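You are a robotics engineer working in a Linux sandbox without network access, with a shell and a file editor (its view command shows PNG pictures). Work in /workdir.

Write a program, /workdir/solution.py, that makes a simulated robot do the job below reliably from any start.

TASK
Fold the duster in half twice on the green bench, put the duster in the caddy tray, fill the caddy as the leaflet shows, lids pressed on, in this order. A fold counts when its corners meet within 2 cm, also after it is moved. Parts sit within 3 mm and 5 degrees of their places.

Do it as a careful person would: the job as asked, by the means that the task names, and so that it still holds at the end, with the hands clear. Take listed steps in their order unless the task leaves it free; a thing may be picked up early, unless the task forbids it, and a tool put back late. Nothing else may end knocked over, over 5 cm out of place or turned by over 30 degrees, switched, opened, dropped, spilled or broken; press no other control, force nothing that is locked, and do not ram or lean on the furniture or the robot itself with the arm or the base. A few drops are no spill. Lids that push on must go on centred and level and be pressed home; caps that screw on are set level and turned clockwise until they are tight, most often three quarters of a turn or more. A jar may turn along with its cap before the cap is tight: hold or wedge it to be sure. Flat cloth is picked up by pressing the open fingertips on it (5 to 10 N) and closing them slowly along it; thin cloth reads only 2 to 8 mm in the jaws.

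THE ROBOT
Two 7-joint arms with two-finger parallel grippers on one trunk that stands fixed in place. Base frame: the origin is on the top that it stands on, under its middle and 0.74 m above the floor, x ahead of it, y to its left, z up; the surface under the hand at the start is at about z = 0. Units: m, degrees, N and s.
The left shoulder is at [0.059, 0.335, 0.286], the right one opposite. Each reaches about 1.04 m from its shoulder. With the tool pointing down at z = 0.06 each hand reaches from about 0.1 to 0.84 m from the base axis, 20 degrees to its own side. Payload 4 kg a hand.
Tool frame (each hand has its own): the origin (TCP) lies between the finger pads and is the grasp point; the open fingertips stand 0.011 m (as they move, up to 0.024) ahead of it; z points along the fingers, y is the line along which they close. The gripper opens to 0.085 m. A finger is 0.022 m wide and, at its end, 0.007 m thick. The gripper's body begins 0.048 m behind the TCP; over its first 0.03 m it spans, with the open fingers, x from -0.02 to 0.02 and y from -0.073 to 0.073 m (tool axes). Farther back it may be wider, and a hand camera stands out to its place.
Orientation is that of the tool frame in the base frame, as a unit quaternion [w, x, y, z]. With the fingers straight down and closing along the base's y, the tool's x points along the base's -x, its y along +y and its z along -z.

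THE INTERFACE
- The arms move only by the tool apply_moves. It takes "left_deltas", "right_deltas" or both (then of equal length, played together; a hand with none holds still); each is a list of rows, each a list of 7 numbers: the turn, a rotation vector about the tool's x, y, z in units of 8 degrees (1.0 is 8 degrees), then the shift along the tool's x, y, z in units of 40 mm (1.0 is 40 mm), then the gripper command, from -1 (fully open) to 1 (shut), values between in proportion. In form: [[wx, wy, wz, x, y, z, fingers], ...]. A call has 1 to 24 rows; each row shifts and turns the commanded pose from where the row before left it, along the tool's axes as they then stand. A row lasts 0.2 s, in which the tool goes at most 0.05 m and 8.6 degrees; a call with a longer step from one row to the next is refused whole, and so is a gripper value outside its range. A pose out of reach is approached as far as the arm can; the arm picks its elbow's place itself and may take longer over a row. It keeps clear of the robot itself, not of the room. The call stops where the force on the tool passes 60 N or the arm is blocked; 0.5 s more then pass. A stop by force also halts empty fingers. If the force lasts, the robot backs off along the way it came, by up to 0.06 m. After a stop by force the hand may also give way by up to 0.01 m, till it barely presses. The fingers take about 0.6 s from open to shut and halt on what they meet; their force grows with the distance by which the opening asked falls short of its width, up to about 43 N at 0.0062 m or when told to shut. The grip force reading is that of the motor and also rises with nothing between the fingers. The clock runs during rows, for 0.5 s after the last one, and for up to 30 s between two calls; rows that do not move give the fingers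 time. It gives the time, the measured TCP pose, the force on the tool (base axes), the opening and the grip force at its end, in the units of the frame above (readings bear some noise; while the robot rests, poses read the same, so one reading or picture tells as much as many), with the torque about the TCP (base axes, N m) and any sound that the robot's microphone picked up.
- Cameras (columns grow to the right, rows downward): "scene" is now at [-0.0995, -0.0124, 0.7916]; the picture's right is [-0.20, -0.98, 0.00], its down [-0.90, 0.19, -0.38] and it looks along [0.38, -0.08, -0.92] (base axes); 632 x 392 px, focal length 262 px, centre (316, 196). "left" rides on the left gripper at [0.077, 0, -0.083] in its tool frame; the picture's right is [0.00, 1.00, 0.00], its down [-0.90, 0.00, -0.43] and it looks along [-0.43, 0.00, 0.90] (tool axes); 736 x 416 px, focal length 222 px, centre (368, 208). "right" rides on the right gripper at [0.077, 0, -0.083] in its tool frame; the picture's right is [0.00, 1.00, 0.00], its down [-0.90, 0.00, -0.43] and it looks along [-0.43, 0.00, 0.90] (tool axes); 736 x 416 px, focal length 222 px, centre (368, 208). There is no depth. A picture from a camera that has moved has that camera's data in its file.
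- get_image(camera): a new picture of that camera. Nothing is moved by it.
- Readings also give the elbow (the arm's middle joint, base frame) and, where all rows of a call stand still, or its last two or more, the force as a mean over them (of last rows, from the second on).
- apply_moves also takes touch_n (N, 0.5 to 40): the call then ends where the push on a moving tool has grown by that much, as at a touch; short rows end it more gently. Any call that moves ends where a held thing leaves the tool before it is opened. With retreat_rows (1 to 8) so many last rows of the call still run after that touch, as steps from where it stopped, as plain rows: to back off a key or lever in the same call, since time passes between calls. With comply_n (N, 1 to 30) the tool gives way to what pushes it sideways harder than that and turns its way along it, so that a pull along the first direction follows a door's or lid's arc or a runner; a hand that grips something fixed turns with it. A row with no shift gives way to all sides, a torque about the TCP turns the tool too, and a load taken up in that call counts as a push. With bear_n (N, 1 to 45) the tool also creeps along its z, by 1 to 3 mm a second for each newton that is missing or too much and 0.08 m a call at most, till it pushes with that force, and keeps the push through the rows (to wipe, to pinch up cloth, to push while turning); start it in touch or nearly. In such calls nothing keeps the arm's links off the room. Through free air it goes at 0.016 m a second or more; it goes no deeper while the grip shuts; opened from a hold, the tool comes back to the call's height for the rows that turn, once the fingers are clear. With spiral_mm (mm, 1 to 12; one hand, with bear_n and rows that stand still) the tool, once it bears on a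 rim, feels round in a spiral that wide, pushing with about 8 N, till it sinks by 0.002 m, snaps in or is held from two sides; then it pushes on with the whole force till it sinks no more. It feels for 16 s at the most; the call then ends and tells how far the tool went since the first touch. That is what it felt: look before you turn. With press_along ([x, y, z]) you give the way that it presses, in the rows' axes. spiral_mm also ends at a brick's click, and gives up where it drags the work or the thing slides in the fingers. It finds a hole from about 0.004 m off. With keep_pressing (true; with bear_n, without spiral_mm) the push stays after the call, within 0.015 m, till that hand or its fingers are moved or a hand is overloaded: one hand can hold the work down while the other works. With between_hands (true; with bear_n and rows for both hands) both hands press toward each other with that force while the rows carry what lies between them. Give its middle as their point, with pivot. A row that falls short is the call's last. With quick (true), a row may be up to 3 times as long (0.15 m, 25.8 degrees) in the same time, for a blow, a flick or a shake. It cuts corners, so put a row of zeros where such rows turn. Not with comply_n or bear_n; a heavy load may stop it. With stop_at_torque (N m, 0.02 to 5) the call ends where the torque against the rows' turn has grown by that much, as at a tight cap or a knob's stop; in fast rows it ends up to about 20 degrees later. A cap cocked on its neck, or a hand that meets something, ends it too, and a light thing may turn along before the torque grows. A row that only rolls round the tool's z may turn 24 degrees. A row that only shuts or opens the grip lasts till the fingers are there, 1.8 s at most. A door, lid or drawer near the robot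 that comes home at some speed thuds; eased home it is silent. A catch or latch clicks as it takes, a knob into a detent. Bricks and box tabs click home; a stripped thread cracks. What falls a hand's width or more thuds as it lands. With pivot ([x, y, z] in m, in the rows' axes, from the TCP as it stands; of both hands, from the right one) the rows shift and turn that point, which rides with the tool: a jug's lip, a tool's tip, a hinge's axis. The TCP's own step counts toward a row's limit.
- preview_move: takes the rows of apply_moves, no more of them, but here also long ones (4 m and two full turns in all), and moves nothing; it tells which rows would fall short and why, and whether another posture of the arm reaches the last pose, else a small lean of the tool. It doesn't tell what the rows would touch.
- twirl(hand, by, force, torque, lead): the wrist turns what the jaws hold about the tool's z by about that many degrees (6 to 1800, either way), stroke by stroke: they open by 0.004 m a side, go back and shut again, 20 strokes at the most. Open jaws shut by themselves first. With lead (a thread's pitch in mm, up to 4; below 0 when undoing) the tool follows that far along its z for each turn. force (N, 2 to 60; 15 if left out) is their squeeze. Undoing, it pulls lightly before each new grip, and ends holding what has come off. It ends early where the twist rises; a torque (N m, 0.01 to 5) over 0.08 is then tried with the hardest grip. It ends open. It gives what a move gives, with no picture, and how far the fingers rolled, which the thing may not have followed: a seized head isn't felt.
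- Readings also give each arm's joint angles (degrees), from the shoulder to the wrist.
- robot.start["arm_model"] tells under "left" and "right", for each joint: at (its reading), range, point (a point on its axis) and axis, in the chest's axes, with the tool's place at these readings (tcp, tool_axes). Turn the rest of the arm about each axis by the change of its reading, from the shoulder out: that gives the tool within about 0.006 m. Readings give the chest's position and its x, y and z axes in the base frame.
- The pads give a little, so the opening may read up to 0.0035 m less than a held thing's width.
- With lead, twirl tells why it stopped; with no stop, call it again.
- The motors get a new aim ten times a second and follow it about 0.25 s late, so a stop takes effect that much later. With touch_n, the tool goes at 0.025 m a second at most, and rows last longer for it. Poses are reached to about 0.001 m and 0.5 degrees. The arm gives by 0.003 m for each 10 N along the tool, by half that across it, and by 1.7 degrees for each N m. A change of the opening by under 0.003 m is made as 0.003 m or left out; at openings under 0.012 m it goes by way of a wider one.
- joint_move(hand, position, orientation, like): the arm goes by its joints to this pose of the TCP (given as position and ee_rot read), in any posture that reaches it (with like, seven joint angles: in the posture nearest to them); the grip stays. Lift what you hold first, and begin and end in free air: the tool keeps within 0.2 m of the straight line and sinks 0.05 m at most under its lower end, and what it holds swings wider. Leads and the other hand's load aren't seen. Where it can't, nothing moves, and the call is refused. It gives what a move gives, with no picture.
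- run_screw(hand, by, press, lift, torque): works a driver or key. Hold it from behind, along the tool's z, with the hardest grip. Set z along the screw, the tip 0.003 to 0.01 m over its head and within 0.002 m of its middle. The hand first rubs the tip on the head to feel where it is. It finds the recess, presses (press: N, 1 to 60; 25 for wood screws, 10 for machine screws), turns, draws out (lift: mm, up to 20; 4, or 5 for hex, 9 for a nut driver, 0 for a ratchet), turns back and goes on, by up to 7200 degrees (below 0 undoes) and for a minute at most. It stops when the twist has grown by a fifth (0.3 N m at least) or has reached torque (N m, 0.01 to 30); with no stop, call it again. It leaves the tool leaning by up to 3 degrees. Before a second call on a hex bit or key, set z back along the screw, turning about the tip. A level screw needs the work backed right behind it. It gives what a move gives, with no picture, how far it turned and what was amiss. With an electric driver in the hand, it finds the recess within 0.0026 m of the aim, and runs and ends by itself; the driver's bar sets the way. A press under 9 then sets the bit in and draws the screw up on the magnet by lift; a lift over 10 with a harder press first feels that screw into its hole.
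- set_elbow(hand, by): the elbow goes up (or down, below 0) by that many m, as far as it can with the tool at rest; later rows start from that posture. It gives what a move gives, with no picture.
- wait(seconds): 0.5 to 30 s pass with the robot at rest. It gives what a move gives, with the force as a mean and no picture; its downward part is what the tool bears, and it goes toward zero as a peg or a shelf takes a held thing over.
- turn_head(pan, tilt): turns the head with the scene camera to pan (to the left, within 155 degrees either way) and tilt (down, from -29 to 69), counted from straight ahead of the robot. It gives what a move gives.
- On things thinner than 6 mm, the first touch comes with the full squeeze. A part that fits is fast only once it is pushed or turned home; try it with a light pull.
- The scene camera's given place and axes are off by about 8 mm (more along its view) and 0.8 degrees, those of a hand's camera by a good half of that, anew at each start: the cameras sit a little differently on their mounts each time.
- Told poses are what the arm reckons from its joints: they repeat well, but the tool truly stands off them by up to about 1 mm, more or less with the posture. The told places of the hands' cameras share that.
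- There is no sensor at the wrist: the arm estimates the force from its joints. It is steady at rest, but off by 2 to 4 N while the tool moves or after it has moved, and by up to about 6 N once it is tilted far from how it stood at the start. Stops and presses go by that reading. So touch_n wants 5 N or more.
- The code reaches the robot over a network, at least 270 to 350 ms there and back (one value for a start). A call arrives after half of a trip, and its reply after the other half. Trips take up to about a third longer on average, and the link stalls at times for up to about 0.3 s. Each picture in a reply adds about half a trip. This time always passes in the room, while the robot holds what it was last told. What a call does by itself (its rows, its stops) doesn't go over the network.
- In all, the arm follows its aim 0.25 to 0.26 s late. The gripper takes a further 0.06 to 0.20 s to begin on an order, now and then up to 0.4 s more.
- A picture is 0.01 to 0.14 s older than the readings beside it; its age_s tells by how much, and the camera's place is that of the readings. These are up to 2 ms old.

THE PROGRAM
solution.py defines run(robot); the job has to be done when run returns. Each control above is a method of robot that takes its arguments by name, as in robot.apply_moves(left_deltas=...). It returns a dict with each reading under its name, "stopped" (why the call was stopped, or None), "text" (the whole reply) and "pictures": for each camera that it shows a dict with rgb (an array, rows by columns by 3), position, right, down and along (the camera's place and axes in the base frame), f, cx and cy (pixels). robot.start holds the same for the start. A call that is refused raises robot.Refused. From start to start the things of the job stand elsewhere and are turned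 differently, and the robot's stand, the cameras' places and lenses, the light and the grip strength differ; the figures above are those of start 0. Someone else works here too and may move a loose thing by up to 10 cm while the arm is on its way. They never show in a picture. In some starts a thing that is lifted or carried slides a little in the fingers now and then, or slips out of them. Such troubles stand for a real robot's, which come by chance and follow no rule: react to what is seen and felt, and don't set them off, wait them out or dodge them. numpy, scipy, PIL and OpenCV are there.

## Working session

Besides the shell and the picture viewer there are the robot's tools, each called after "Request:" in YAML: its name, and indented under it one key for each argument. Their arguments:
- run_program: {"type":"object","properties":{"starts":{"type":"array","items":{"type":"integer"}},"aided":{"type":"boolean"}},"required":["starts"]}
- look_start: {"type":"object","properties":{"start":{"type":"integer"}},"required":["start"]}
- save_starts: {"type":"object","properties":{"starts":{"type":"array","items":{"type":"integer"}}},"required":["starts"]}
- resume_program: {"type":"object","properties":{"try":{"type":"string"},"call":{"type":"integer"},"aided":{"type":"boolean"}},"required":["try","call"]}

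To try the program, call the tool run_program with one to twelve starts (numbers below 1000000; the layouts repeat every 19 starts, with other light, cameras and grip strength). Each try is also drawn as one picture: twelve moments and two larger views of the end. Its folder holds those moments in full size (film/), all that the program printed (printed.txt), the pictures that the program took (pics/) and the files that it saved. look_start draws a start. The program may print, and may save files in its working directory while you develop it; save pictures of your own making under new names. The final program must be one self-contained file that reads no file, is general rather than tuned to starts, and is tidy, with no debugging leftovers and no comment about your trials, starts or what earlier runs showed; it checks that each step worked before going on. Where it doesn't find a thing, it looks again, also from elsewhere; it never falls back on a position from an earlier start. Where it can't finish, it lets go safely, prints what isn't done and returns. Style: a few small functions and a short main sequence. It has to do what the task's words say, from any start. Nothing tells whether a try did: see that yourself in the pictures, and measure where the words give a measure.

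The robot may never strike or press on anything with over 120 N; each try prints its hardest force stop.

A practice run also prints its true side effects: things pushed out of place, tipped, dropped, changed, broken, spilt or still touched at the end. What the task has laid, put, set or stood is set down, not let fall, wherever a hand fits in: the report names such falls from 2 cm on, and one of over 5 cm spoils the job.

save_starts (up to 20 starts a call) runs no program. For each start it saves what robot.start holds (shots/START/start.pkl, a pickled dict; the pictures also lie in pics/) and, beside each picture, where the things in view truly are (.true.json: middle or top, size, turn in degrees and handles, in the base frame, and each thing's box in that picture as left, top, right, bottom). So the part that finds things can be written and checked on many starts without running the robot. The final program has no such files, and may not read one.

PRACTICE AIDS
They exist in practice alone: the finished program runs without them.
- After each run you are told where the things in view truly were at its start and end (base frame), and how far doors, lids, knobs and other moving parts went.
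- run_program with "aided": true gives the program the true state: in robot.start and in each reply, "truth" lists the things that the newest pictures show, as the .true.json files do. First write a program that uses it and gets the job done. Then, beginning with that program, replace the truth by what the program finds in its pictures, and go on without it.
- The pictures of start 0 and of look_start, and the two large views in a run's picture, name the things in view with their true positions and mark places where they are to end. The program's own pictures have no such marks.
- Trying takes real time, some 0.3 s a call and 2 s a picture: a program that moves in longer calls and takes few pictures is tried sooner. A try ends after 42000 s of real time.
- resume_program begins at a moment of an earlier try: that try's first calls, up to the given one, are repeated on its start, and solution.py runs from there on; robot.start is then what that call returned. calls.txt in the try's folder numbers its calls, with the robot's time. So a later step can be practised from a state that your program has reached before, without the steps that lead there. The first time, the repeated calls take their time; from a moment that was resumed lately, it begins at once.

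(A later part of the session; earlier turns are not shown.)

```bash
cd /workdir && wc -l src/*.py && cat src/85_cloth.py
```

```text
   120 src/10_geom.py
   117 src/20_arm.py
   252 src/30_rig.py
   117 src/40_see.py
   141 src/45_shape.py
    83 src/50_caddy.py
   157 src/55_parts.py
   157 src/60_plan.py
   176 src/70_fill.py
   260 src/80_cloth_see.py
   491 src/85_cloth.py
    66 src/90_main.py
  2137 total


# ---------------------------------------------------------------- handling the duster

TRAY = np.array([0, 0.079, 0.018])    # the middle of the tray's floor on the caddy


def beside(rig, x, y):
    """A place on the bench: x ahead of the robot, y to the left of the caddy's middle."""
    return np.array([x, rig.room.board[1, 3] + y, 0])


def on_bench(rig, view):
    return ground(rig, view.middle[None])[0] == 0


def in_tray(rig, points, margin=0.0):
    return (np.abs(apply(inv(rig.room.caddy), points) - TRAY)[..., :2] < np.add((0.092, 0.095), margin)).all(axis=-1)


def stand_back(rig, y):
    rig.travel("right", pose(apply(rig.room.board, (-0.04, y, 0.2)), downward(-120)))


def stand_aside(rig):
    rig.travel("left", pose(beside(rig, 0.42, 0.5) + 0.25 * Z, downward(250, 25)))


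def overview(rig, middle):
    """Look at the whole duster from two places above it."""
    stand_back(rig, min(0.05, middle[1] - rig.room.board[1, 3] - 0.33))
    rig.jaws({"left": FULL_OPEN})
    for _ in range(3):
        spots = [level(middle, 0.25) + (-0.025, y, 0) for y in (-0.06, 0.06)]
        pictures = []
        for spot in sorted(spots, key=lambda spot: norm(spot - rig.tool("left")[:3, 3])):
            rig.travel("left", pose(spot.clip((0.3, -1, 0), (0.48, 1, 1)), downward(200, -15)))
            pictures.append(look(rig, "left"))
        view = TopView(pictures, middle)
        if in_tray(rig, view.middle):
            view = TopView(pictures, middle, height=0.022, within=lambda points: in_tray(rig, points))
        if view.whole:
            return view
        middle = view.middle
    raise Trouble("the duster is partly hidden")


def holding(rig, holds, square=False):
    """Poses for a series of holds. The hands keep their slants, so they do not twist the cloth that they grip."""
    stances, shortfall = rig.stances(holds, square)
    if shortfall > 0.015:
        raise NoRoom("the hands have no room there")
    return stances


def upright(rig, tips, yaws, square=False):
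    """The poses that put the fingertips of the left hand, or of both, on these points from above."""
    return holding(rig, [{hand: (tip, yaw, 0, 0) for hand, tip, yaw in zip(HANDS, tips, yaws)}], square)[0]


def facing(line):
    """The yaw at which the left hand's fingers close across a line."""
    return (bearing(line) - 35) % 180 + 125


def abreast(middle, height, line, close, tilt=0):
    """A hold for both hands at the ends of a line from the right one to the left one. Close together, both cameras stand outside.

    A tilt moves the wrists to the right of that line."""
    left, right = level(middle, height) + np.outer([0.5, -0.5], line)
    if close:
        return {"left": (left, bearing(line) + 180, 6, -tilt), "right": (right, bearing(line), 6, tilt)}
    return {"left": (left, bearing(line) + 180, 3, -tilt), "right": (right, bearing(line) + 180, -3, -tilt)}


def tips_of(rig, hands=HANDS):
    return np.array([apply(rig.tool(h), Z * fingertip(0)) for h in hands])


def carry(rig, stances, speed=0.1):
    """Move through these poses, and make sure that the cloth is still held."""
    rig.glide({h: [s[h] for s in stances] for h in stances[0]}, speed)
    if min(rig.width(h) for h in stances[0]) < 0.0008:
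        raise Trouble("the duster is not in the fingers")


def come_down(rig, view, grips, onward, opening):
    """Bring the fingertips down on the cloth, unless it has moved since it was seen."""
    low = {h: shifted(f, Z * (0.005 + 0.011 * abs(f[2, 0]))) for h, f in grips.items()}
    rig.jaws(dict.fromkeys(grips, min(opening, 0.025)))
    apart = {h: 0.03 * unit(level(f[:3, 3] - np.mean(list(grips.values()), axis=0)[:3, 3])) for h, f in grips.items()}
    rig.line_up({h: [shifted(low[h], 0.05 * Z + apart[h]), low[h], *(s[h] for s in onward)] for h in grips})
    hand = min(grips)
    close = TopView([look(rig, hand)], apply(grips[hand], Z * fingertip(0)), 0.04)
    agreement = np.mean((view.at(view.mask, close.points(np.argwhere(close.seen))) > 0.5) == close.mask[close.seen])
    log('  agree', round(agreement, 2))
    if agreement < 0.75:
        raise Trouble("the duster has moved")
    rig.jaws(dict.fromkeys(grips, opening))
    rig.glide({h: [low[h] @ pose(Z * (fingertip(0) - fingertip(opening)))] for h in grips}, 0.08)


def rub(rig, hands, opening, force, goals=None):
    """Press the fingertips on the cloth and close or open them slowly along it; the hands may meanwhile move to given poses."""
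    start, count = rig.command(hands[0]), round(abs(rig.opening[hands[0]] - opening) / 0.0045)
    rig.opening.update(dict.fromkeys(hands, opening))
    rows = {h: np.c_[np.zeros((count + 4, 6)), np.pad(np.linspace(start, rig.command(h), count), (3, 1), "edge")] for h in hands}
    for hand in goals or ():
        move = inv(rig.tool(hand)) @ goals[hand]
        rows[hand][4:-1, :6] = np.r_[Rotation.from_matrix(move[:3, :3]).as_rotvec(degrees=True) / 8, move[:3, 3] / 0.04] / (count - 1)
    with suppress(Slipped):    # layers that shift between the fingers
        rig.play(rows, bear_n=force)


def shut_on(rig, hands, force, goals=None):
    rub(rig, hands, 0, force, goals)
    rig.play(dict.fromkeys(hands, [[0] * 6 + [1]]))
    log('  shut', rig.robot.n, [(rig.width(h), round(angle_between(rig.tool(h)[:3, 2], -Z))) for h in hands])
    if min(rig.width(h) for h in hands) < 0.0008:
        raise Trouble("the fingers closed on nothing")


def on_top(rig, hands, force):
    """The reading at which hands that now touch nothing will press with this force."""
    return force + max(0, *(-rig.force(h) @ rig.tool(h)[:3, 2] for h in hands))


def pinch(rig, view, grips, onward):
    """Bring the open fingertips down to the cloth and take hold of it."""
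    come_down(rig, view, grips, onward, 0.045)
    shut_on(rig, list(grips), 8)
    cnote(rig, 'pinched', grips)


def release(rig, stances, opening=0.016):
    """Open the fingers a little and move them off the cloth through these poses."""
    rig.jaws(dict.fromkeys(stances[0], opening), 3)
    try:
        rig.glide({h: [s[h] for s in stances] for h in stances[0]}, 0.05)
    except Slipped:    # cloth that still leant on a finger
        rig.glide({h: [s[h] for s in stances[-2:]] for h in stances[0]}, 0.05)


def stepped(stance, *steps):
    return [{hand: shifted(frame, step) for hand, frame in stance.items()} for step in steps]


def drag_along(rig, view, spot, goal):
    """Press the shut fingertips on the cloth and draw it along the bench."""
    if ground(rig, spot[None])[0] > 0:
        raise NoRoom("that part of the duster is not on the bench")
    start, end = (upright(rig, [level(p, 0.001)], [facing(spot - view.middle)]) for p in (spot, goal))
    come_down(rig, view, start, [end], 0)
    rig.play({"left": [[0] * 6 + [1]] * 6}, bear_n=8)
    rig.glide({"left": [end["left"]]}, 0.09, bear_n=8)
    cnote(rig, 'slid', ['left'])
    rig.glide({"left": [shifted(rig.tool("left"), 0.07 * Z)]}, 0.08)


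def corner_on_top(rig, view):
    """Look closely at the far side of a heap for a corner that stands free on it."""
    pictures = []
    for y in (0.04, -0.01, -0.06):
        rig.travel("left", pose(level(view.middle, 0.1) + (0.02, y, 0), downward(190)))
        pictures.append(look(rig, "left"))
    return next((c for c in raised_corners(pictures) if c.point[0] > view.middle[0] and view.at(grown(view.mask, 6), c.point) > 0.5), None)


def peel(rig, corner):
    """Take a corner off the top of the heap, without what lies under it, and draw it out."""
    tip, inward = corner.point, unit(corner.sides.sum(axis=0))
    goal = beside(rig, rig.room.board[0, 3] + 0.245, 0.58)
    way, yaw = unit(level(goal - tip)), bearing(inward) % 360
    path = [(tip + 0.008 * inward + 0.05 * Z, yaw), (tip + 0.008 * inward - 0.012 * Z, yaw), (tip + 0.04 * Z, yaw),
            (level(tip + 0.04 * way, 0.09), (yaw + 215) / 2), (level(tip + 0.1 * way, 0.09), 215),
            (level(goal - 0.04 * way, 0.025), 215), (level(goal, 0.01), 215)]
    above, grip, *moves = holding(rig, [{"left": (*hold, 0, 0)} for hold in path])
    off = stepped(moves[-1], 0.012 * way, 0.02 * (way + Z), 0.02 * way + 0.06 * Z)
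    rig.jaws({"left": 0.04})
    rig.line_up({"left": [stance["left"] for stance in (above, grip, *moves, *off)]})
    rig.glide({"left": [grip["left"]]}, 0.04)
    rig.jaws({"left": 0}, 6)
    log('ACT P' + mm([rig.width('left') * 10]))
    cnote(rig, f'shut {mm(tip)} {yaw:.0f}', ['left'])
    carry(rig, moves, 0.08)
    release(rig, off)
    return goal - 0.16 * way


def draw_out(rig, view):
    """Draw the duster along by a corner, which pulls out what lies loose or trails under it. A heap is drawn away from the robot."""
    with suppress(NoRoom):
        if view.heaped and view.middle[0] < 0.46 and (corner := corner_on_top(rig, view)):
            return peel(rig, corner)
    goals = [beside(rig, *place) for place in ((0.65, 0.35), (0.65, 0.56), (0.28, 0.56), (0.26, 0.35), (0.28, 0.23), (0.42, 0.23))]
    choices = [(corner, goal, 1.6 if corner.hemmed else 0.6 + 0.4 * view.hemmed_at(corner.point)) for corner in view.corners for goal in goals]
    choices += [(view.corner_towards(unit(level(goal - view.middle))), goal, 0.3) for goal in goals]
    choices += [(corner, (corner.point + 0.12 * unit(corner.point - view.middle)).clip(beside(rig, 0.25, 0.215), beside(rig, 0.66, 0.58)), 1.6)
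                for corner in view.corners if corner.hemmed and view.open]

    def promise(corner, goal, worth):
        way = level(goal - corner.point)
        outward = np.interp(angle_between(way, corner.point - view.middle), [50 + 30 * view.heaped, 90], [1, 0])
        loose = 5 + 1000 * view.slack(corner) if view.open else 50 + 300 * view.heaped * unit(way)[0]
        return worth * outward * (loose + np.maximum(-view.folds() @ unit(way), 0).sum()) * min(norm(way), 0.24)

    for corner, goal, _ in sorted(choices, key=lambda choice: -promise(*choice))[:12]:
        with suppress(NoRoom):
            log('  drag', mm(corner.point[:2] - beside(rig, 0, 0)[:2]), mm(goal[:2] - beside(rig, 0, 0)[:2]))
            drag_along(rig, view, corner.point + 0.014 * unit(corner.sides.sum(axis=0)), goal)
            return level(goal) + 0.13 * unit(level(view.middle - goal))
    raise NoRoom("the duster is out of reach")


def hang(rig, view):
    """Lift the duster where the fingers have room, best near a true corner, till it falls open, and trail it onto the bench."""
    inside = ndimage.distance_transform_edt(view.mask)
    spots = view.points(np.argwhere(inside > min(22, inside.max() / 2))[::20])
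    aim = next((corner.point for corner in view.corners if corner.hemmed), beside(rig, 0.3, 0.4))
    spot = spots[np.argmax(rig.gaps(spots[:, None] * [1, 1, 0] + 0.05 * Z, 0).clip(max=0.045) - 0.02 * norm(aim - spots))]
    spot = level(spot, ground(rig, spot[None])[0] + 0.04)
    trail = [(beside(rig, x, 0.41) + z * Z, 270, 0, 0) for x, z in ((0.26, 0.39), (0.27, 0.335), (0.56, 0.04), (0.6, 0.012))]
    above, *moves = (holding(rig, [{"left": hold}])[0] for hold in [(spot, 200, 0, 0), (level(spot, 0.15), 200, 0, 0), *trail])
    rig.jaws({"left": 0.035})
    rig.travel("left", above["left"], *(move["left"] for move in moves))
    rig.glide({"left": [shifted(above["left"], -0.055 * Z)]}, 0.015, touch_n=6)
    shut_on(rig, ["left"], 7)
    log('ACT H' + mm([rig.width('left') * 10]))
    carry(rig, moves[:2], 0.15)
    carry(rig, moves[2:], 0.12)
    release(rig, stepped(moves[-1], 0.06 * Z), 0.025)
    return beside(rig, 0.46, 0.4)


def edge_pairs(view, fussy):
    """Pairs of corners or of other points on one edge, for the left and the right hand. The best come first."""
    ends, pairs = [c for c in view.corners if c.hemmed], []
    if not (fussy and view.heaped):
        ends += view.hem_ends()
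    for left, right in itertools.permutations(ends, 2):
        line, whole = left.point - right.point, left.hemmed and right.hemmed
        (a, a_in), (b, b_in) = left.sides_by(-line), right.sides_by(line)
        if (0.115 + 0.015 * fussy < norm(line) < 0.31 and -10 < bearing(line) < 150 and max(angle_between([a, -b], -line)) < 40
                and a_in @ b_in > 0 and (whole or view.one_hem(left.point, right.point))):
            if (plain := view.plain(left, a, a_in) and view.plain(right, b, b_in)) or not fussy:
                pairs.append((abs(bearing(line) - 90) / 100 - 0.2 * a_in[0] - 2 * plain - whole - 6 * norm(line), left, right))
    return [pair[1:] for pair in sorted(pairs, key=lambda pair: pair[0])[:10]]


def stretch(rig, held, widest):
    """Part the hands until the cloth between them is taut; gives a span that is just short of that."""
    if not rig.glide({h: [frame] for h, frame in held(widest).items()}, 0.02, touch_n=7):
        return widest
    span = norm(np.subtract(*tips_of(rig))) - 0.008
    carry(rig, [held(span)])
    return span


def smooth_out(rig, hands, step):
    """Open the pinches on the bench, so that the fingertips wipe them flat."""
    rub(rig, hands, 0.045, on_top(rig, hands, 4), {h: shifted(rig.tool(h), step) for h in hands})
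    with suppress(Slipped):
        rig.glide({h: [shifted(rig.tool(h), 0.02 * Z)] for h in hands}, 0.05)
    rig.glide({h: [raised(rig.tool(h), 0.085)] for h in hands}, 0.08)


def turn_out(rig, view, fold, way, depth):
    """Lift the duster beside a tucked corner and sweep it inward, so that the bench turns the corner out; then draw it back."""
    inset, across = np.clip(2 * depth - 0.055, 0.024, 0.056), np.cross(Z, way)
    spots = level(fold) - inset * way + np.outer(sorted(np.arange(-0.04, 0.041, 0.002), key=abs), across)
    spot = spots[np.argmax(view.at(view.mask, spots[:, None] + np.outer([-0.03, 0.03], across)).min(axis=1))]
    height, sweep = inset + 0.016, 1.5 * inset + 0.011
    path = (0, 0), (0, height), (-0.4 * sweep, 0.55 * height), (-sweep, 0.008), (0.025, 0.008), (0.02, 0.005)
    if ground(rig, spot[None])[0] > 0:
        raise NoRoom("that part of the duster is not on the bench")
    grip, *moves = holding(rig, [{"left": (spot + out * way + z * Z, facing(way), 0, 0)} for out, z in path], square=True)
    pinch(rig, view, grip, moves)
    log(f'ACT T{depth * 1000:.0f}' + mm([rig.width('left') * 10]))
    carry(rig, moves[:1], 0.05)
    carry(rig, moves[1:3], 0.05)
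    carry(rig, moves[3:], 0.05)
    smooth_out(rig, ["left"], 0 * way)
    return view.middle + 0.02 * way


def spread(rig, view, left, right):
    """Hang the duster up by two points near one edge, and lay it out flat.

    If it is tucked under, it is laid on its other face, where the tucks fall open.
    Otherwise the hands go back a little at the end, so that the edge falls forward."""
    line, over = left.point - right.point, view.tucked_under
    sides = np.array([left.sides_by(-line), right.sides_by(line)])
    tips = np.array([level(left.point), level(right.point)]) + 0.02 * sides[:, 0] + 0.045 * sides[:, 1]
    whole, close, first = left.hemmed and right.hemmed, norm(tips[0] - tips[1]) < 0.125, norm(tips[0] - tips[1])
    first, widest = np.clip(first, 0.15 * whole, 0.244), 0.244
    yaws = np.array([bearing(line) + (bearing(side) - bearing(line) + 90) % 180 + 90 for side in sides[:, 0]]) - [0, 180 * close]
    way = heading(5 + 180 * over) * np.sign(np.cross(line, sides[:, 1].sum(axis=0))[2])
    start = np.minimum(beside(rig, 0.44, 0.455), (1, 0.305, 0)) - 0.195 * way
    landing = [(0.275, 0.03), (0.28, 0.012)] if over else [(0.275, 0.042), (0.272, 0.03), (0.247, 0.006)]

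    def held(span, *path):
        return holding(rig, [abreast(start + gone * way, height, span * heading(95), close) for gone, height in path], square=len(path) > 1)

    def top(span):
        return held(span, (0, 0.282))[0]

    def down(span):
        return [*(held(span, point)[0] for point in ((0.005, 0.242), (0.04, 0.217), (0.08, 0.187))), *held(span, (0.235, 0.055), *landing)]

    midway = holding(rig, [abreast((tips.mean(axis=0) + start) / 2, 0.19, first * unit(unit(line) + Y), close)])[0]
    up = [upright(rig, tips + 0.04 * Z, yaws), midway, top(first)]
    onward = [*up, top(widest), *down(widest), *stepped(down(widest)[-1], 0.025 * way)]
    pinch(rig, view, upright(rig, tips, yaws, square=True), onward)
    log('ACT', ('S' if whole else f's{first * 100:.0f}') + 'F' * over + f"{'+' if way[0] > 0 else '-'}" + mm([rig.width(h) * 10 for h in HANDS]))
    carry(rig, up, 0.12)
    moves = down(stretch(rig, top, widest) if first < widest - 0.01 else widest)
    cnote(rig, f'up {first:.3f} {way[0]:.0f}', HANDS)
    carry(rig, moves)
    if over:
        release(rig, stepped(moves[-1], 0.02 * way, 0.03 * way + 0.02 * Z, 0.03 * way + 0.07 * Z))
    else:
        smooth_out(rig, HANDS, 0.022 * way)
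    return start + 0.18 * way


def halving(rig, tips, end, angle):
    """Poses that grip the cloth at both ends of a line across its middle, lift it, lay it down on its side, and leave it.

    It lands at a slant and is dragged to its end, so that its layers stay taut."""
    middle, line, back = tips.mean(axis=0), tips[0] - tips[1], heading(angle + 90)
    start, close, turned = end + 0.19 * back, norm(line) < 0.135, norm(line) * heading(angle)
    trail = (0.19, 0.165, 17), (0.18, 0.142, 17), (0.125, 0.12, 17), (0.095, 0.096, 25), (0.04, 0.04, 35), (0, 0.013, 35)
    path = [(middle, 0, line, 0), (middle, 0.05, line, 0), ((middle + start) / 2, 0.17, line, 8),
            (start, 0.17, norm(line) * unit(line + turned), 17), *((end + left * back, height, turned, tilt) for left, height, tilt in trail)]
    grips, *moves = holding(rig, [abreast(*place, close, tilt) for *place, tilt in path], square=True)
    log('  leans', [round(np.degrees(np.arcsin(f[:3, 2] @ unit(line)))) for f in grips.values()])
    return grips, moves[:4], moves[4:], stepped(moves[-1], -0.022 * back, 0.02 * Z - 0.022 * back, 0.06 * Z)


def lay(rig, up, down, off):
    carry(rig, up)
    cnote(rig, 'hung', HANDS)
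    carry(rig, down, 0.08)
    cnote(rig, 'laid', HANDS)
    release(rig, off)


def fold_once(rig, view):
    """Fold the duster in half: pick it up by both ends of its middle line, and lay it down on its side."""
    ends, end = view.middle_line, np.minimum(beside(rig, 0.425, 0.4), (1, 0.243, 0))
    grips, up, down, off = halving(rig, ends + np.outer([-0.02, 0.02], unit(ends[0] - ends[1])), end, 45)
    pinch(rig, view, grips, up + down + off)
    lay(rig, up, down, off)
    return end + 0.06 * heading(120)


def take_both_layers(rig, grips):
    """Pinch the doubled duster at its crease, and lift that to start a ridge in both layers for the other hand.

    That hand takes as little cloth as will do, since a wide pinch makes the top layer bulge."""
    def move(hand, height):
        rig.glide({hand: [shifted(grips[hand], height * Z)]}, 0.05)

    move("left", 0.045)
    shut_on(rig, ["right"], on_top(rig, ["right"], 7))
    for opening in (0.032, 0.035, 0.032, 0.038, 0.041):
        rig.jaws({"left": opening})
        for step in (("right", 0.03), ("right", 0.003), ("left", 0.005)):
            move(*step)
        shut_on(rig, ["left"], force := on_top(rig, ["left"], 5))
        move("left", 0.015)
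        hems = hem_distances(look(rig, "left"), tips_of(rig))
        cnote(rig, 'pinched', HANDS)
        log('ACT G' + mm([opening, *hems, rig.width('left') * 10]))
        if rig.width("left") > 0.003 and (hems.min() > 0.118 or opening > 0.036):
            return
        move("left", 0.003)
        rub(rig, ["left"], 0.045, force)
        move("left", 0.045)
    raise Trouble("the fingers hold only one layer of the duster")


def fold_again(rig, view):
    """Fold the doubled duster across."""
    ends = (view.quad + np.roll(view.quad, -1, axis=0))[np.argsort(view.size)[2:]] / 2
    ends, end = ends[np.argsort(ends @ view.folds().sum(axis=0))], beside(rig, (rig.room.board[0, 3] + 0.39) / 2, 0.31)
    grips, up, down, off = halving(rig, ends + np.outer([-0.025, 0.012], unit(ends[0] - ends[1])), end, 88)
    come_down(rig, view, grips, up + down + off, 0.045)
    take_both_layers(rig, grips)
    lay(rig, up, down, off)
    return end + 0.06 * heading(170)


def stow(rig, view):
    """Draw the folded duster into the tray by the corner at which all its layers are joined."""
    corner = view.quad[np.argmax(view.quad @ view.folds().sum(axis=0))]
    way = unit(level(corner - view.middle))

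    def held(point, height, angle, tilt):
        return {"right": (level(point, height), angle + 270, 0, -tilt)}

    path = (-0.1, 0.175, 0.09, -70, 20), (-0.08, 0.072, 0.09, -62, 25), (0.002, 0.031, 0.06, -34, 28), (0.05, 0.022, 0.031, -38, 25)
    grip, shut, *moves = holding(rig, [held(corner - 0.009 * way, 0, bearing(way), 9), held(corner - 0.027 * way, 0.005, bearing(way), 20),
                                       held(corner, 0.03, bearing(way), 15),
                                       *(held(apply(rig.room.caddy, (x, y, 0)), *rest) for x, y, *rest in path)], square=True)
    off = stepped(moves[-1], 0.008 * heading(-45), 0.012 * heading(-45) + 0.02 * Z, 0.06 * Z)
    stand_aside(rig)
    come_down(rig, view, grip, moves + off, 0.042)
    shut_on(rig, ["right"], 8, shut)
    carry(rig, moves[:3], 0.08)
    carry(rig, moves[3:], 0.07)
    cnote(rig, 'laid', ["right"], 'right')
    release(rig, off)
    return apply(rig.room.caddy, TRAY)


def put_down(rig):
    """Lower whatever the fingers still hold, and let go of it."""
    with suppress(Trouble):
        if hands := [h for h in HANDS if rig.opening[h] == 0 and rig.width(h) > 0.0008]:
            if (drop := tips_of(rig, hands)[:, 2].min() - 0.012) > 0.003:
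                rig.glide({h: [shifted(rig.tool(h), -drop * Z)] for h in hands}, 0.025, touch_n=6)
    for hand in HANDS:
        let_go(rig, hand)


def lift_open(rig, view, afresh=False):
    """Open the duster by lifting it: by one edge if there is one to be had, and else, to start afresh, by any spot."""
    if on_bench(rig, view) and not afresh:
        for pair in edge_pairs(view, fussy=True) + edge_pairs(view, fussy=False):
            with suppress(NoRoom):
                return spread(rig, view, *pair)
    with suppress(NoRoom):
        return hang(rig, view)
    return draw_out(rig, view)


def flatten_and_fold(rig, view, attempt):
    """Drag the duster about and turn out its corners for as long as that helps, and fold it once it lies flat. Else lift it."""
    widest, idle, turns = view.area, 0, 0
    while on_bench(rig, view):
        if view.middle_line is not None and view.flaws <= (idle > 2) * (1 + (attempt > 14)):
            with suppress(NoRoom):
                return fold_once(rig, view)
        if idle > (2 if view.open and view.hem_depth < 0.02 else 0):
            break
        for tuck in view.tucks() if idle and turns < 3 else ():
            with suppress(NoRoom):
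                view = overview(rig, turn_out(rig, view, *tuck))
                vnote(rig, view)
                widest, idle, turns = 0, 0, turns + 1
                break
        with suppress(NoRoom):
            view = overview(rig, draw_out(rig, view))
            vnote(rig, view)
        widest, idle = max(widest, view.area), 0 if view.area > widest + 0.03 else idle + 1
    return lift_open(rig, view, afresh=attempt % 4 == 3 and not view.open)


def advance(rig, view, attempt):
    """Take the next step with the duster, going by how it lies. Gives where it should be afterwards."""
    if view.layers and on_bench(rig, view):
        with suppress(NoRoom):
            return stow(rig, view) if view.layers == 4 else fold_again(rig, view)
    return flatten_and_fold(rig, view, attempt)


def spot_duster(rig):
    """Roughly where the duster is, by the head's camera."""
    for pan in (None, 25, -25, 60, -60):
        if pan:
            rig.state = rig.robot.turn_head(pan=pan, tilt=66)
        with suppress(Trouble):
            return TopView([look(rig, "scene")], beside(rig, 0.42, 0.1), 0.65).middle
    raise Trouble("the duster is not in view")


def do_duster(rig, middle):
    """Spread the duster, fold it twice and put it in the tray; what is seen to have gone wrong is done again."""
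    for attempt in range(24):
        try:
            middle, view = None, overview(rig, spot_duster(rig) if middle is None else middle)
            vnote(rig, view)
            if view.layers == 4 and in_tray(rig, view.middle, -0.06):
                return
            middle = advance(rig, view, attempt)
        except Trouble as trouble:
            log('TROUBLE', trouble)
            print(f"duster: {trouble}; trying again")
            put_down(rig)
    raise Trouble("the duster is not folded and in the tray")
```

```bash
cd /workdir && cat src/80_cloth_see.py
```

```text
# ---------------------------------------------------------------- seeing the duster

SIDE = 0.292
CELL = 0.001


@dataclass
class Corner:
    """A corner of the duster's outline, with the directions of the two sides that leave it."""
    point: np.ndarray
    sides: np.ndarray
    hemmed: bool = False

    def sides_by(self, direction):
        """Its sides, first the hem that runs more nearly in this direction."""
        return self.sides[np.argsort(-self.sides @ direction)] if self.hemmed else self.sides


def redness(rgb):
    """How much of the hem's colour there is; nothing for any mix of yellow and green."""
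    return rgb @ np.float32([1.67, -2.4, 1.15]) / (rgb[..., 0] + 0.15)


def meeting(points, directions):
    """The points at which two lines come closest to each other."""
    along = np.linalg.lstsq(directions.T * [1, -1], points[1] - points[0], rcond=None)[0]
    return points + along[:, None] * directions


def right_angles(picture):
    """The places at which two straight hems meet squarely, as if they lay a little above the bench."""
    hem = (redness(cv2.GaussianBlur(picture.rgb, (0, 0), 0.7)) > 0.25) & (picture.free > 0)
    for ring in cv2.findContours(hem.astype(np.uint8), cv2.RETR_LIST, cv2.CHAIN_APPROX_NONE)[0]:
        ring = picture.on_level(ring[:, 0], 0.03)
        middles, ends = (np.array([np.roll(ring, k, axis=0), np.roll(ring, -k, axis=0)]) - ring for k in (12, 24))
        spread, straight = angle_between(*ends), angle_between(middles, ends).max(axis=0) < 14
        tips = (spread == ndimage.minimum_filter1d(spread, 25, mode="wrap")) & (np.cross(*ends)[:, 2] < 0)
        for i in np.flatnonzero(tips & straight & (np.abs(spread - 82) < 36)):
            yield Corner(ring[i], unit(ends[:, i]), True)


def raised_corners(pictures):
    """The true corners of the duster that any two of these pictures show standing clear of the bench."""
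    sightings = [(picture.camera[:3, 3], corner) for picture in pictures for corner in right_angles(picture)]
    for (eye, a), (other_eye, b) in itertools.combinations(sightings, 2):
        tips = meeting(np.array([eye, other_eye]), np.array([a.point - eye, b.point - other_eye]))
        if norm(tips[0] - tips[1]) < 0.003 and 0.015 < tips[0, 2] < 0.08 and angle_between(a.sides, b.sides).max() < 30:
            yield Corner(tips.mean(axis=0), unit(a.sides + b.sides), True)


def hem_distances(picture, tips):
    """How far off the nearest hems lie to either side of the left one of two pinches. A pinch that takes too much of a layer draws its hem in."""
    along, steps = unit(level(tips[0] - tips[1])), np.arange(0.08, 0.16, 0.001)
    starts = level(tips[0], 0.004) - np.arange(0, 0.02, 0.004)[:, None, None] * along
    strips = np.array([starts + np.outer(side * steps, np.cross(along, Z)) for side in (1, -1)])
    hem = redness(sample(picture.rgb, picture.project(strips))) > 0.25
    return np.median(steps[hem.argmax(axis=-1)], axis=1)


class TopView:
    """The duster seen from straight above. What is not at the given height shifts between pictures and drops out."""

    def __init__(self, pictures, middle, reach=0.3, height=0.002, within=lambda points: True):
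        steps = np.arange(-reach, reach, CELL)
        self.origin = level(middle, height) - [reach, reach, 0]
        grid = level(middle, height) + np.stack(np.meshgrid(steps, steps, [0], indexing="ij"), -1)[:, :, 0]
        pixels = [p.project(grid) for p in pictures]
        seen = np.array([grown(p.free, -2)[p.cells(px)] for p, px in zip(pictures, pixels)])
        rgb = np.array([sample(cv2.GaussianBlur(p.rgb, (0, 0), 0.5), px) for p, px in zip(pictures, pixels)])
        warmth = np.where(seen, (np.maximum(rgb[..., 0], 1.22 * rgb[..., 1]) + 0.04) / (rgb[..., 2] + 0.04), 9).min(axis=0)
        beside = ndimage.minimum_filter(cv2.blur(warmth, (5, 5)), 13)
        warm = (warmth > np.minimum(1.15 + 0.72 * beside, 2.45)) & grown(grown(warmth > 2.45, -2), 7) & seen.any(axis=0)
        found = blobs(grown(grown(warm & within(grid), -1), 1), 600)
        if not found:
            raise Trouble("the duster is not in view")
        self.mask = ndimage.binary_fill_holes(grown(grown(found[0], 4), -4))
        self.whole = np.pad(seen.any(axis=0)[3:-3, 3:-3], 3)[grown(self.mask, 3)].all()
        self.seen = seen.any(axis=0)
        self.flat_hem = np.where(seen, redness(rgb), 1).min(axis=0)
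        self.any_hem = np.where(seen, redness(rgb), 0).max(axis=0)
        self.light = np.where(seen, rgb[..., 1] / np.median(rgb[:, self.mask, 1], axis=1)[:, None, None], 9).min(axis=0)
        self.middle = self.points(np.argwhere(self.mask)).mean(axis=0)
        self.area = self.mask.sum() * (CELL / SIDE) ** 2    # as a share of the flat duster's
        self.heaped, self.open = self.area < 0.35, self.area > 0.6
        ring = max(cv2.findContours(self.mask.astype(np.uint8), cv2.RETR_EXTERNAL, cv2.CHAIN_APPROX_NONE)[0], key=len)
        ring = ndimage.gaussian_filter1d(self.points(ring[:, 0, ::-1]), 1.5, axis=0, mode="wrap")
        run = np.r_[0, np.cumsum(norm(np.diff(ring, axis=0)))]
        self.outline = np.transpose([np.interp(np.arange(0, run[-1], CELL), run, column) for column in ring.T])

    def points(self, cells):
        return self.origin + np.c_[cells * CELL, np.zeros(len(cells))]

    def at(self, image, points):
        return sample(image, (points - self.origin)[..., 1::-1] / CELL)

    def corner(self, i, near, far):
        """Where the outline's stretches from near to far cells before and after its point i meet."""
        ends = self.outline[(i + np.array([[near, far], [-near, -far]])) % len(self.outline)]
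        sides = unit(ends[:, 1] - ends[:, 0])
        return Corner(meeting(ends[:, 0], sides)[0], sides)

    def corner_towards(self, direction):
        return self.corner(np.argmax(self.outline @ direction), 14, 45)

    @cached_property
    def corners(self):
        """The outline's right-angled corners. A hemmed one is a true corner of the cloth that lies flat on the bench."""
        steps = unit(self.outline - np.roll(self.outline, 12, axis=0))
        bend = np.cross(steps, np.roll(steps, -12, axis=0))[:, 2]
        corners = []
        for i in np.flatnonzero((bend > 0.75) & (bend == ndimage.maximum_filter1d(bend, 25, mode="wrap"))):
            corner = self.corner(i, 5, 19)
            along, depth = np.meshgrid(np.arange(0.005, 0.02, 0.002), np.arange(0.001, 0.006, 0.001))
            hem = [self.at(self.flat_hem, corner.point + along[..., None] * a + depth[..., None] * b).max(axis=0).mean()
                   for a, b in (corner.sides, corner.sides[::-1])]
            hemmed = self.hemmed_at(corner.point) if self.open else min(hem) > max(0.22, 0.65 * max(hem))
            if abs(angle_between(*corner.sides) - 95) < 18 and norm(corner.point - self.outline[i]) < 0.006:
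                corners.append(replace(corner, hemmed=hemmed))
        return corners

    @cached_property
    def quad(self):
        """Where four straight sides fitted to the outline meet: near right, near left, far left and far right."""
        centre, _, angle = cv2.minAreaRect(np.float32(self.outline[:, :2] / CELL))
        local = ((self.outline - level(centre) * CELL) @ turn(Z, (angle + 45) % 90 - 45))[:, :2]
        local /= local.max(axis=0)
        lines = []
        for k, sign in ((1, -1), (0, -1), (1, 1), (0, 1)):
            side = self.outline[(sign * local[:, k] > np.abs(local[:, 1 - k])) & (np.abs(local[:, 1 - k]) < 0.85)]
            dx, dy, x, y = cv2.fitLine(np.float32(side[:, :2] / CELL), cv2.DIST_HUBER, 0, 0.01, 0.01).ravel()
            lines.append(np.cross((x, y, 1), (dx, dy, 0)))
        meetings = np.cross(lines, np.roll(lines, -1, axis=0))
        return meetings / meetings[:, 2:] * [CELL, CELL, 0]

    @property
    def size(self):
        """The lengths of the near, left, far and right side."""
        return norm(np.roll(self.quad, -1, axis=0) - self.quad)

    @property
    def blunt(self):
        """How much each corner falls short of the straight sides."""
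        return norm(self.outline[:, None, :2] - self.quad[:, :2]).min(axis=0)

    @property
    def waviness(self):
        """How far the outline strays from the straight sides, away from the corners."""
        ends = np.roll(self.quad, -1, axis=0)
        off = np.abs(np.cross(unit(ends - self.quad), self.outline[:, None] - ends)[..., 2]).min(axis=1)
        return off[norm(self.outline[:, None] - self.quad).min(axis=1) > 0.03].max(initial=0)

    @cached_property
    def hem_depth(self):
        """How far inside the outline a hem lies at most."""
        depth = ndimage.distance_transform_edt(self.mask)[self.any_hem > 0.25]
        return np.sort(np.r_[np.zeros(20), depth])[-20] * CELL

    @cached_property
    def rim(self):
        """For each millimetre of the outline its outward normal, and whether it shows a hem."""
        normals = np.cross(unit(np.roll(self.outline, -4, axis=0) - np.roll(self.outline, 4, axis=0)), Z)
        hem = np.max([self.at(self.any_hem, self.outline - inset * normals) for inset in np.arange(-0.002, 0.008, 0.001)], axis=0)
        return normals, hem > 0.2

    def hemmed_at(self, point):
        return np.roll(self.rim[1], 19 - np.argmin(norm(self.outline - point)))[:39].mean() > 0.88

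    def folds(self):
        """The normals of those parts of the outline that show no hem."""
        return self.rim[0][~self.rim[1]]

    def slack(self, corner):
        """By how much the distances from a corner to the other true corners miss those of a flat duster."""
        spans = np.array([norm(other.point - corner.point) for other in self.corners if other.hemmed])
        return np.abs(spans[:, None] - SIDE * np.sqrt([0, 1, 2])).min(axis=1).sum() * corner.hemmed

    @property
    def flaws(self):
        """2 if a corner is missing, 1 if the duster is only creased, 0 if it lies quite flat."""
        return 2 if sum(corner.hemmed for corner in self.corners) < 4 else int(self.area < 0.988)

    @property
    def tucked_under(self):
        """Whether the duster lies open, with folds in its outline but no flap on top."""
        return bool(self.open and self.hem_depth < 0.02 and len(self.folds()) > 25)

    def tucks(self):
        """For each corner that lies under the open duster: the nearest point of its fold, the way out, and how deep it lies."""
        seen = np.array([c.point for c in self.corners if c.hemmed])
        if not self.open or self.hem_depth > 0.02 or len(seen) < 2:
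            return
        quarters = np.round([(bearing(p - self.middle) - bearing(seen[0] - self.middle)) / 90 for p in seen]).astype(int) % 4
        square = np.array([heading(90 * k) for k in range(4)]) * SIDE / np.sqrt(2)
        model, found = square[quarters] - square[quarters].mean(axis=0), seen - seen.mean(axis=0)
        square = square @ turn(Z, bearing((np.sum(model * found), np.cross(model, found)[:, 2].sum()))).T
        places = square + (seen - square[quarters]).mean(axis=0)
        if norm(places[quarters] - seen).max() < 0.02:
            for k in set(range(4)) - set(quarters):
                fold = self.outline[np.argmin(norm(self.outline - places[k]))]
                if 0.008 < (depth := norm(places[k] - fold)) < 0.045:
                    yield fold, unit(places[k] - fold + 0.05 * square[k]), depth

    def hem_ends(self):
        """Where straight stretches of hem begin along the outline, as if the cloth had corners there."""
        normals, hemmed = self.rim
        for sign in (1, -1):
            ahead = (np.arange(len(hemmed))[:, None] + sign * np.arange(40)) % len(hemmed)
            outward = unit(normals[ahead].sum(axis=1))
            straight = (hemmed[ahead] & (angle_between(normals[ahead], outward[:, None]) < 35)).mean(axis=1) > 0.85
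            for i in np.flatnonzero(straight & ~np.roll(straight, sign)):
                for j in ahead[i, [16, 36]]:
                    yield Corner(self.outline[j], np.array([sign * np.cross(Z, outward[j]), -outward[j]]))

    def one_hem(self, a, b):
        """Whether the outline runs as one hem, fairly straight, between these two of its points."""
        i, j = sorted(np.argmin(norm(self.outline - point)) for point in (a, b))
        between = min(self.rim[1][i:j], np.r_[self.rim[1][j:], self.rim[1][:i]], key=len)
        return between.mean() > 0.8 and norm(a - b) > 0.85 * CELL * len(between)

    def plain(self, corner, along, inward):
        """Whether the cloth shows no other edge or fold where a pinch beside a corner would take it."""
        depths = np.arange(0.014, 0.07, 0.002)[:, None]
        patch = corner.point + depths * inward + np.arange(0.014, 0.03, 0.002)[:, None, None] * along
        beyond = corner.point + depths * inward - (0.005 + 0.25 * depths) * along
        shading = self.at(self.light, patch).mean(axis=0)
        return (self.at(self.mask, patch).min() > 0.5 and self.at(self.any_hem, patch).max() < 0.25
                and np.abs(shading[3:] - shading[:-3]).max() < 0.07 and not (corner.hemmed and self.at(self.mask, beyond).any()))

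    def flat_from(self, edge, sides):
        """Whether a whole edge lies flat, and the sides that leave it in these directions do so to beyond their middles."""
        along, inward, steps = unit(edge[1] - edge[0]), unit(sides.sum(axis=0)), np.linspace(0, 1, 60)[:, None]

        def border(image, inset):
            a, b = edge + inset * (inward + [along, -along])
            return self.at(image, np.concatenate([a + 0.165 * steps * sides[0], b + 0.165 * steps * sides[1], a + steps * (b - a)]))

        hem = np.max([border(self.any_hem, inset) for inset in np.arange(-0.003, 0.009, 0.001)], axis=0)
        shading = self.at(self.light, edge[0] + steps * (edge[1] - edge[0]) + np.arange(0.012, 0.11, 0.002)[:, None, None] * inward)
        return (abs(norm(edge[1] - edge[0]) - SIDE) < 0.012 and np.abs(angle_between(sides, along) - 90).max() < 7
                and border(self.mask, 0.008).min() > 0.5 > border(self.mask, -0.008).max() and np.mean(hem > 0.2) > 0.92
                and np.median(np.abs(shading[3:] - shading[:-3]).max(axis=0)) < 0.14)

    @cached_property
    def middle_line(self):
        """The ends of the line for the first fold, if one half of the duster lies flat; else None."""
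        for edge, other in (self.quad[[[2, 3], [1, 0]]], self.quad[[[1, 0], [2, 3]]]):
            if self.flat_from(edge, unit(other - edge)):
                return edge + SIDE / 2 * unit(other - edge)
        return None

    @cached_property
    def layers(self):
        """2 or 4 if the duster lies neatly folded once or twice; else None."""
        for layers, sizes, short in ((2, (1, 1, 2, 2), 0.021), (4, (1, 1, 1, 1), 0.016)):
            if (self.waviness < 0.012 and self.hem_depth < short
                    and np.abs(np.sort(self.size) - np.multiply(sizes, SIDE / 2) - 0.003).max() < 0.014):
                return layers
        return None
```

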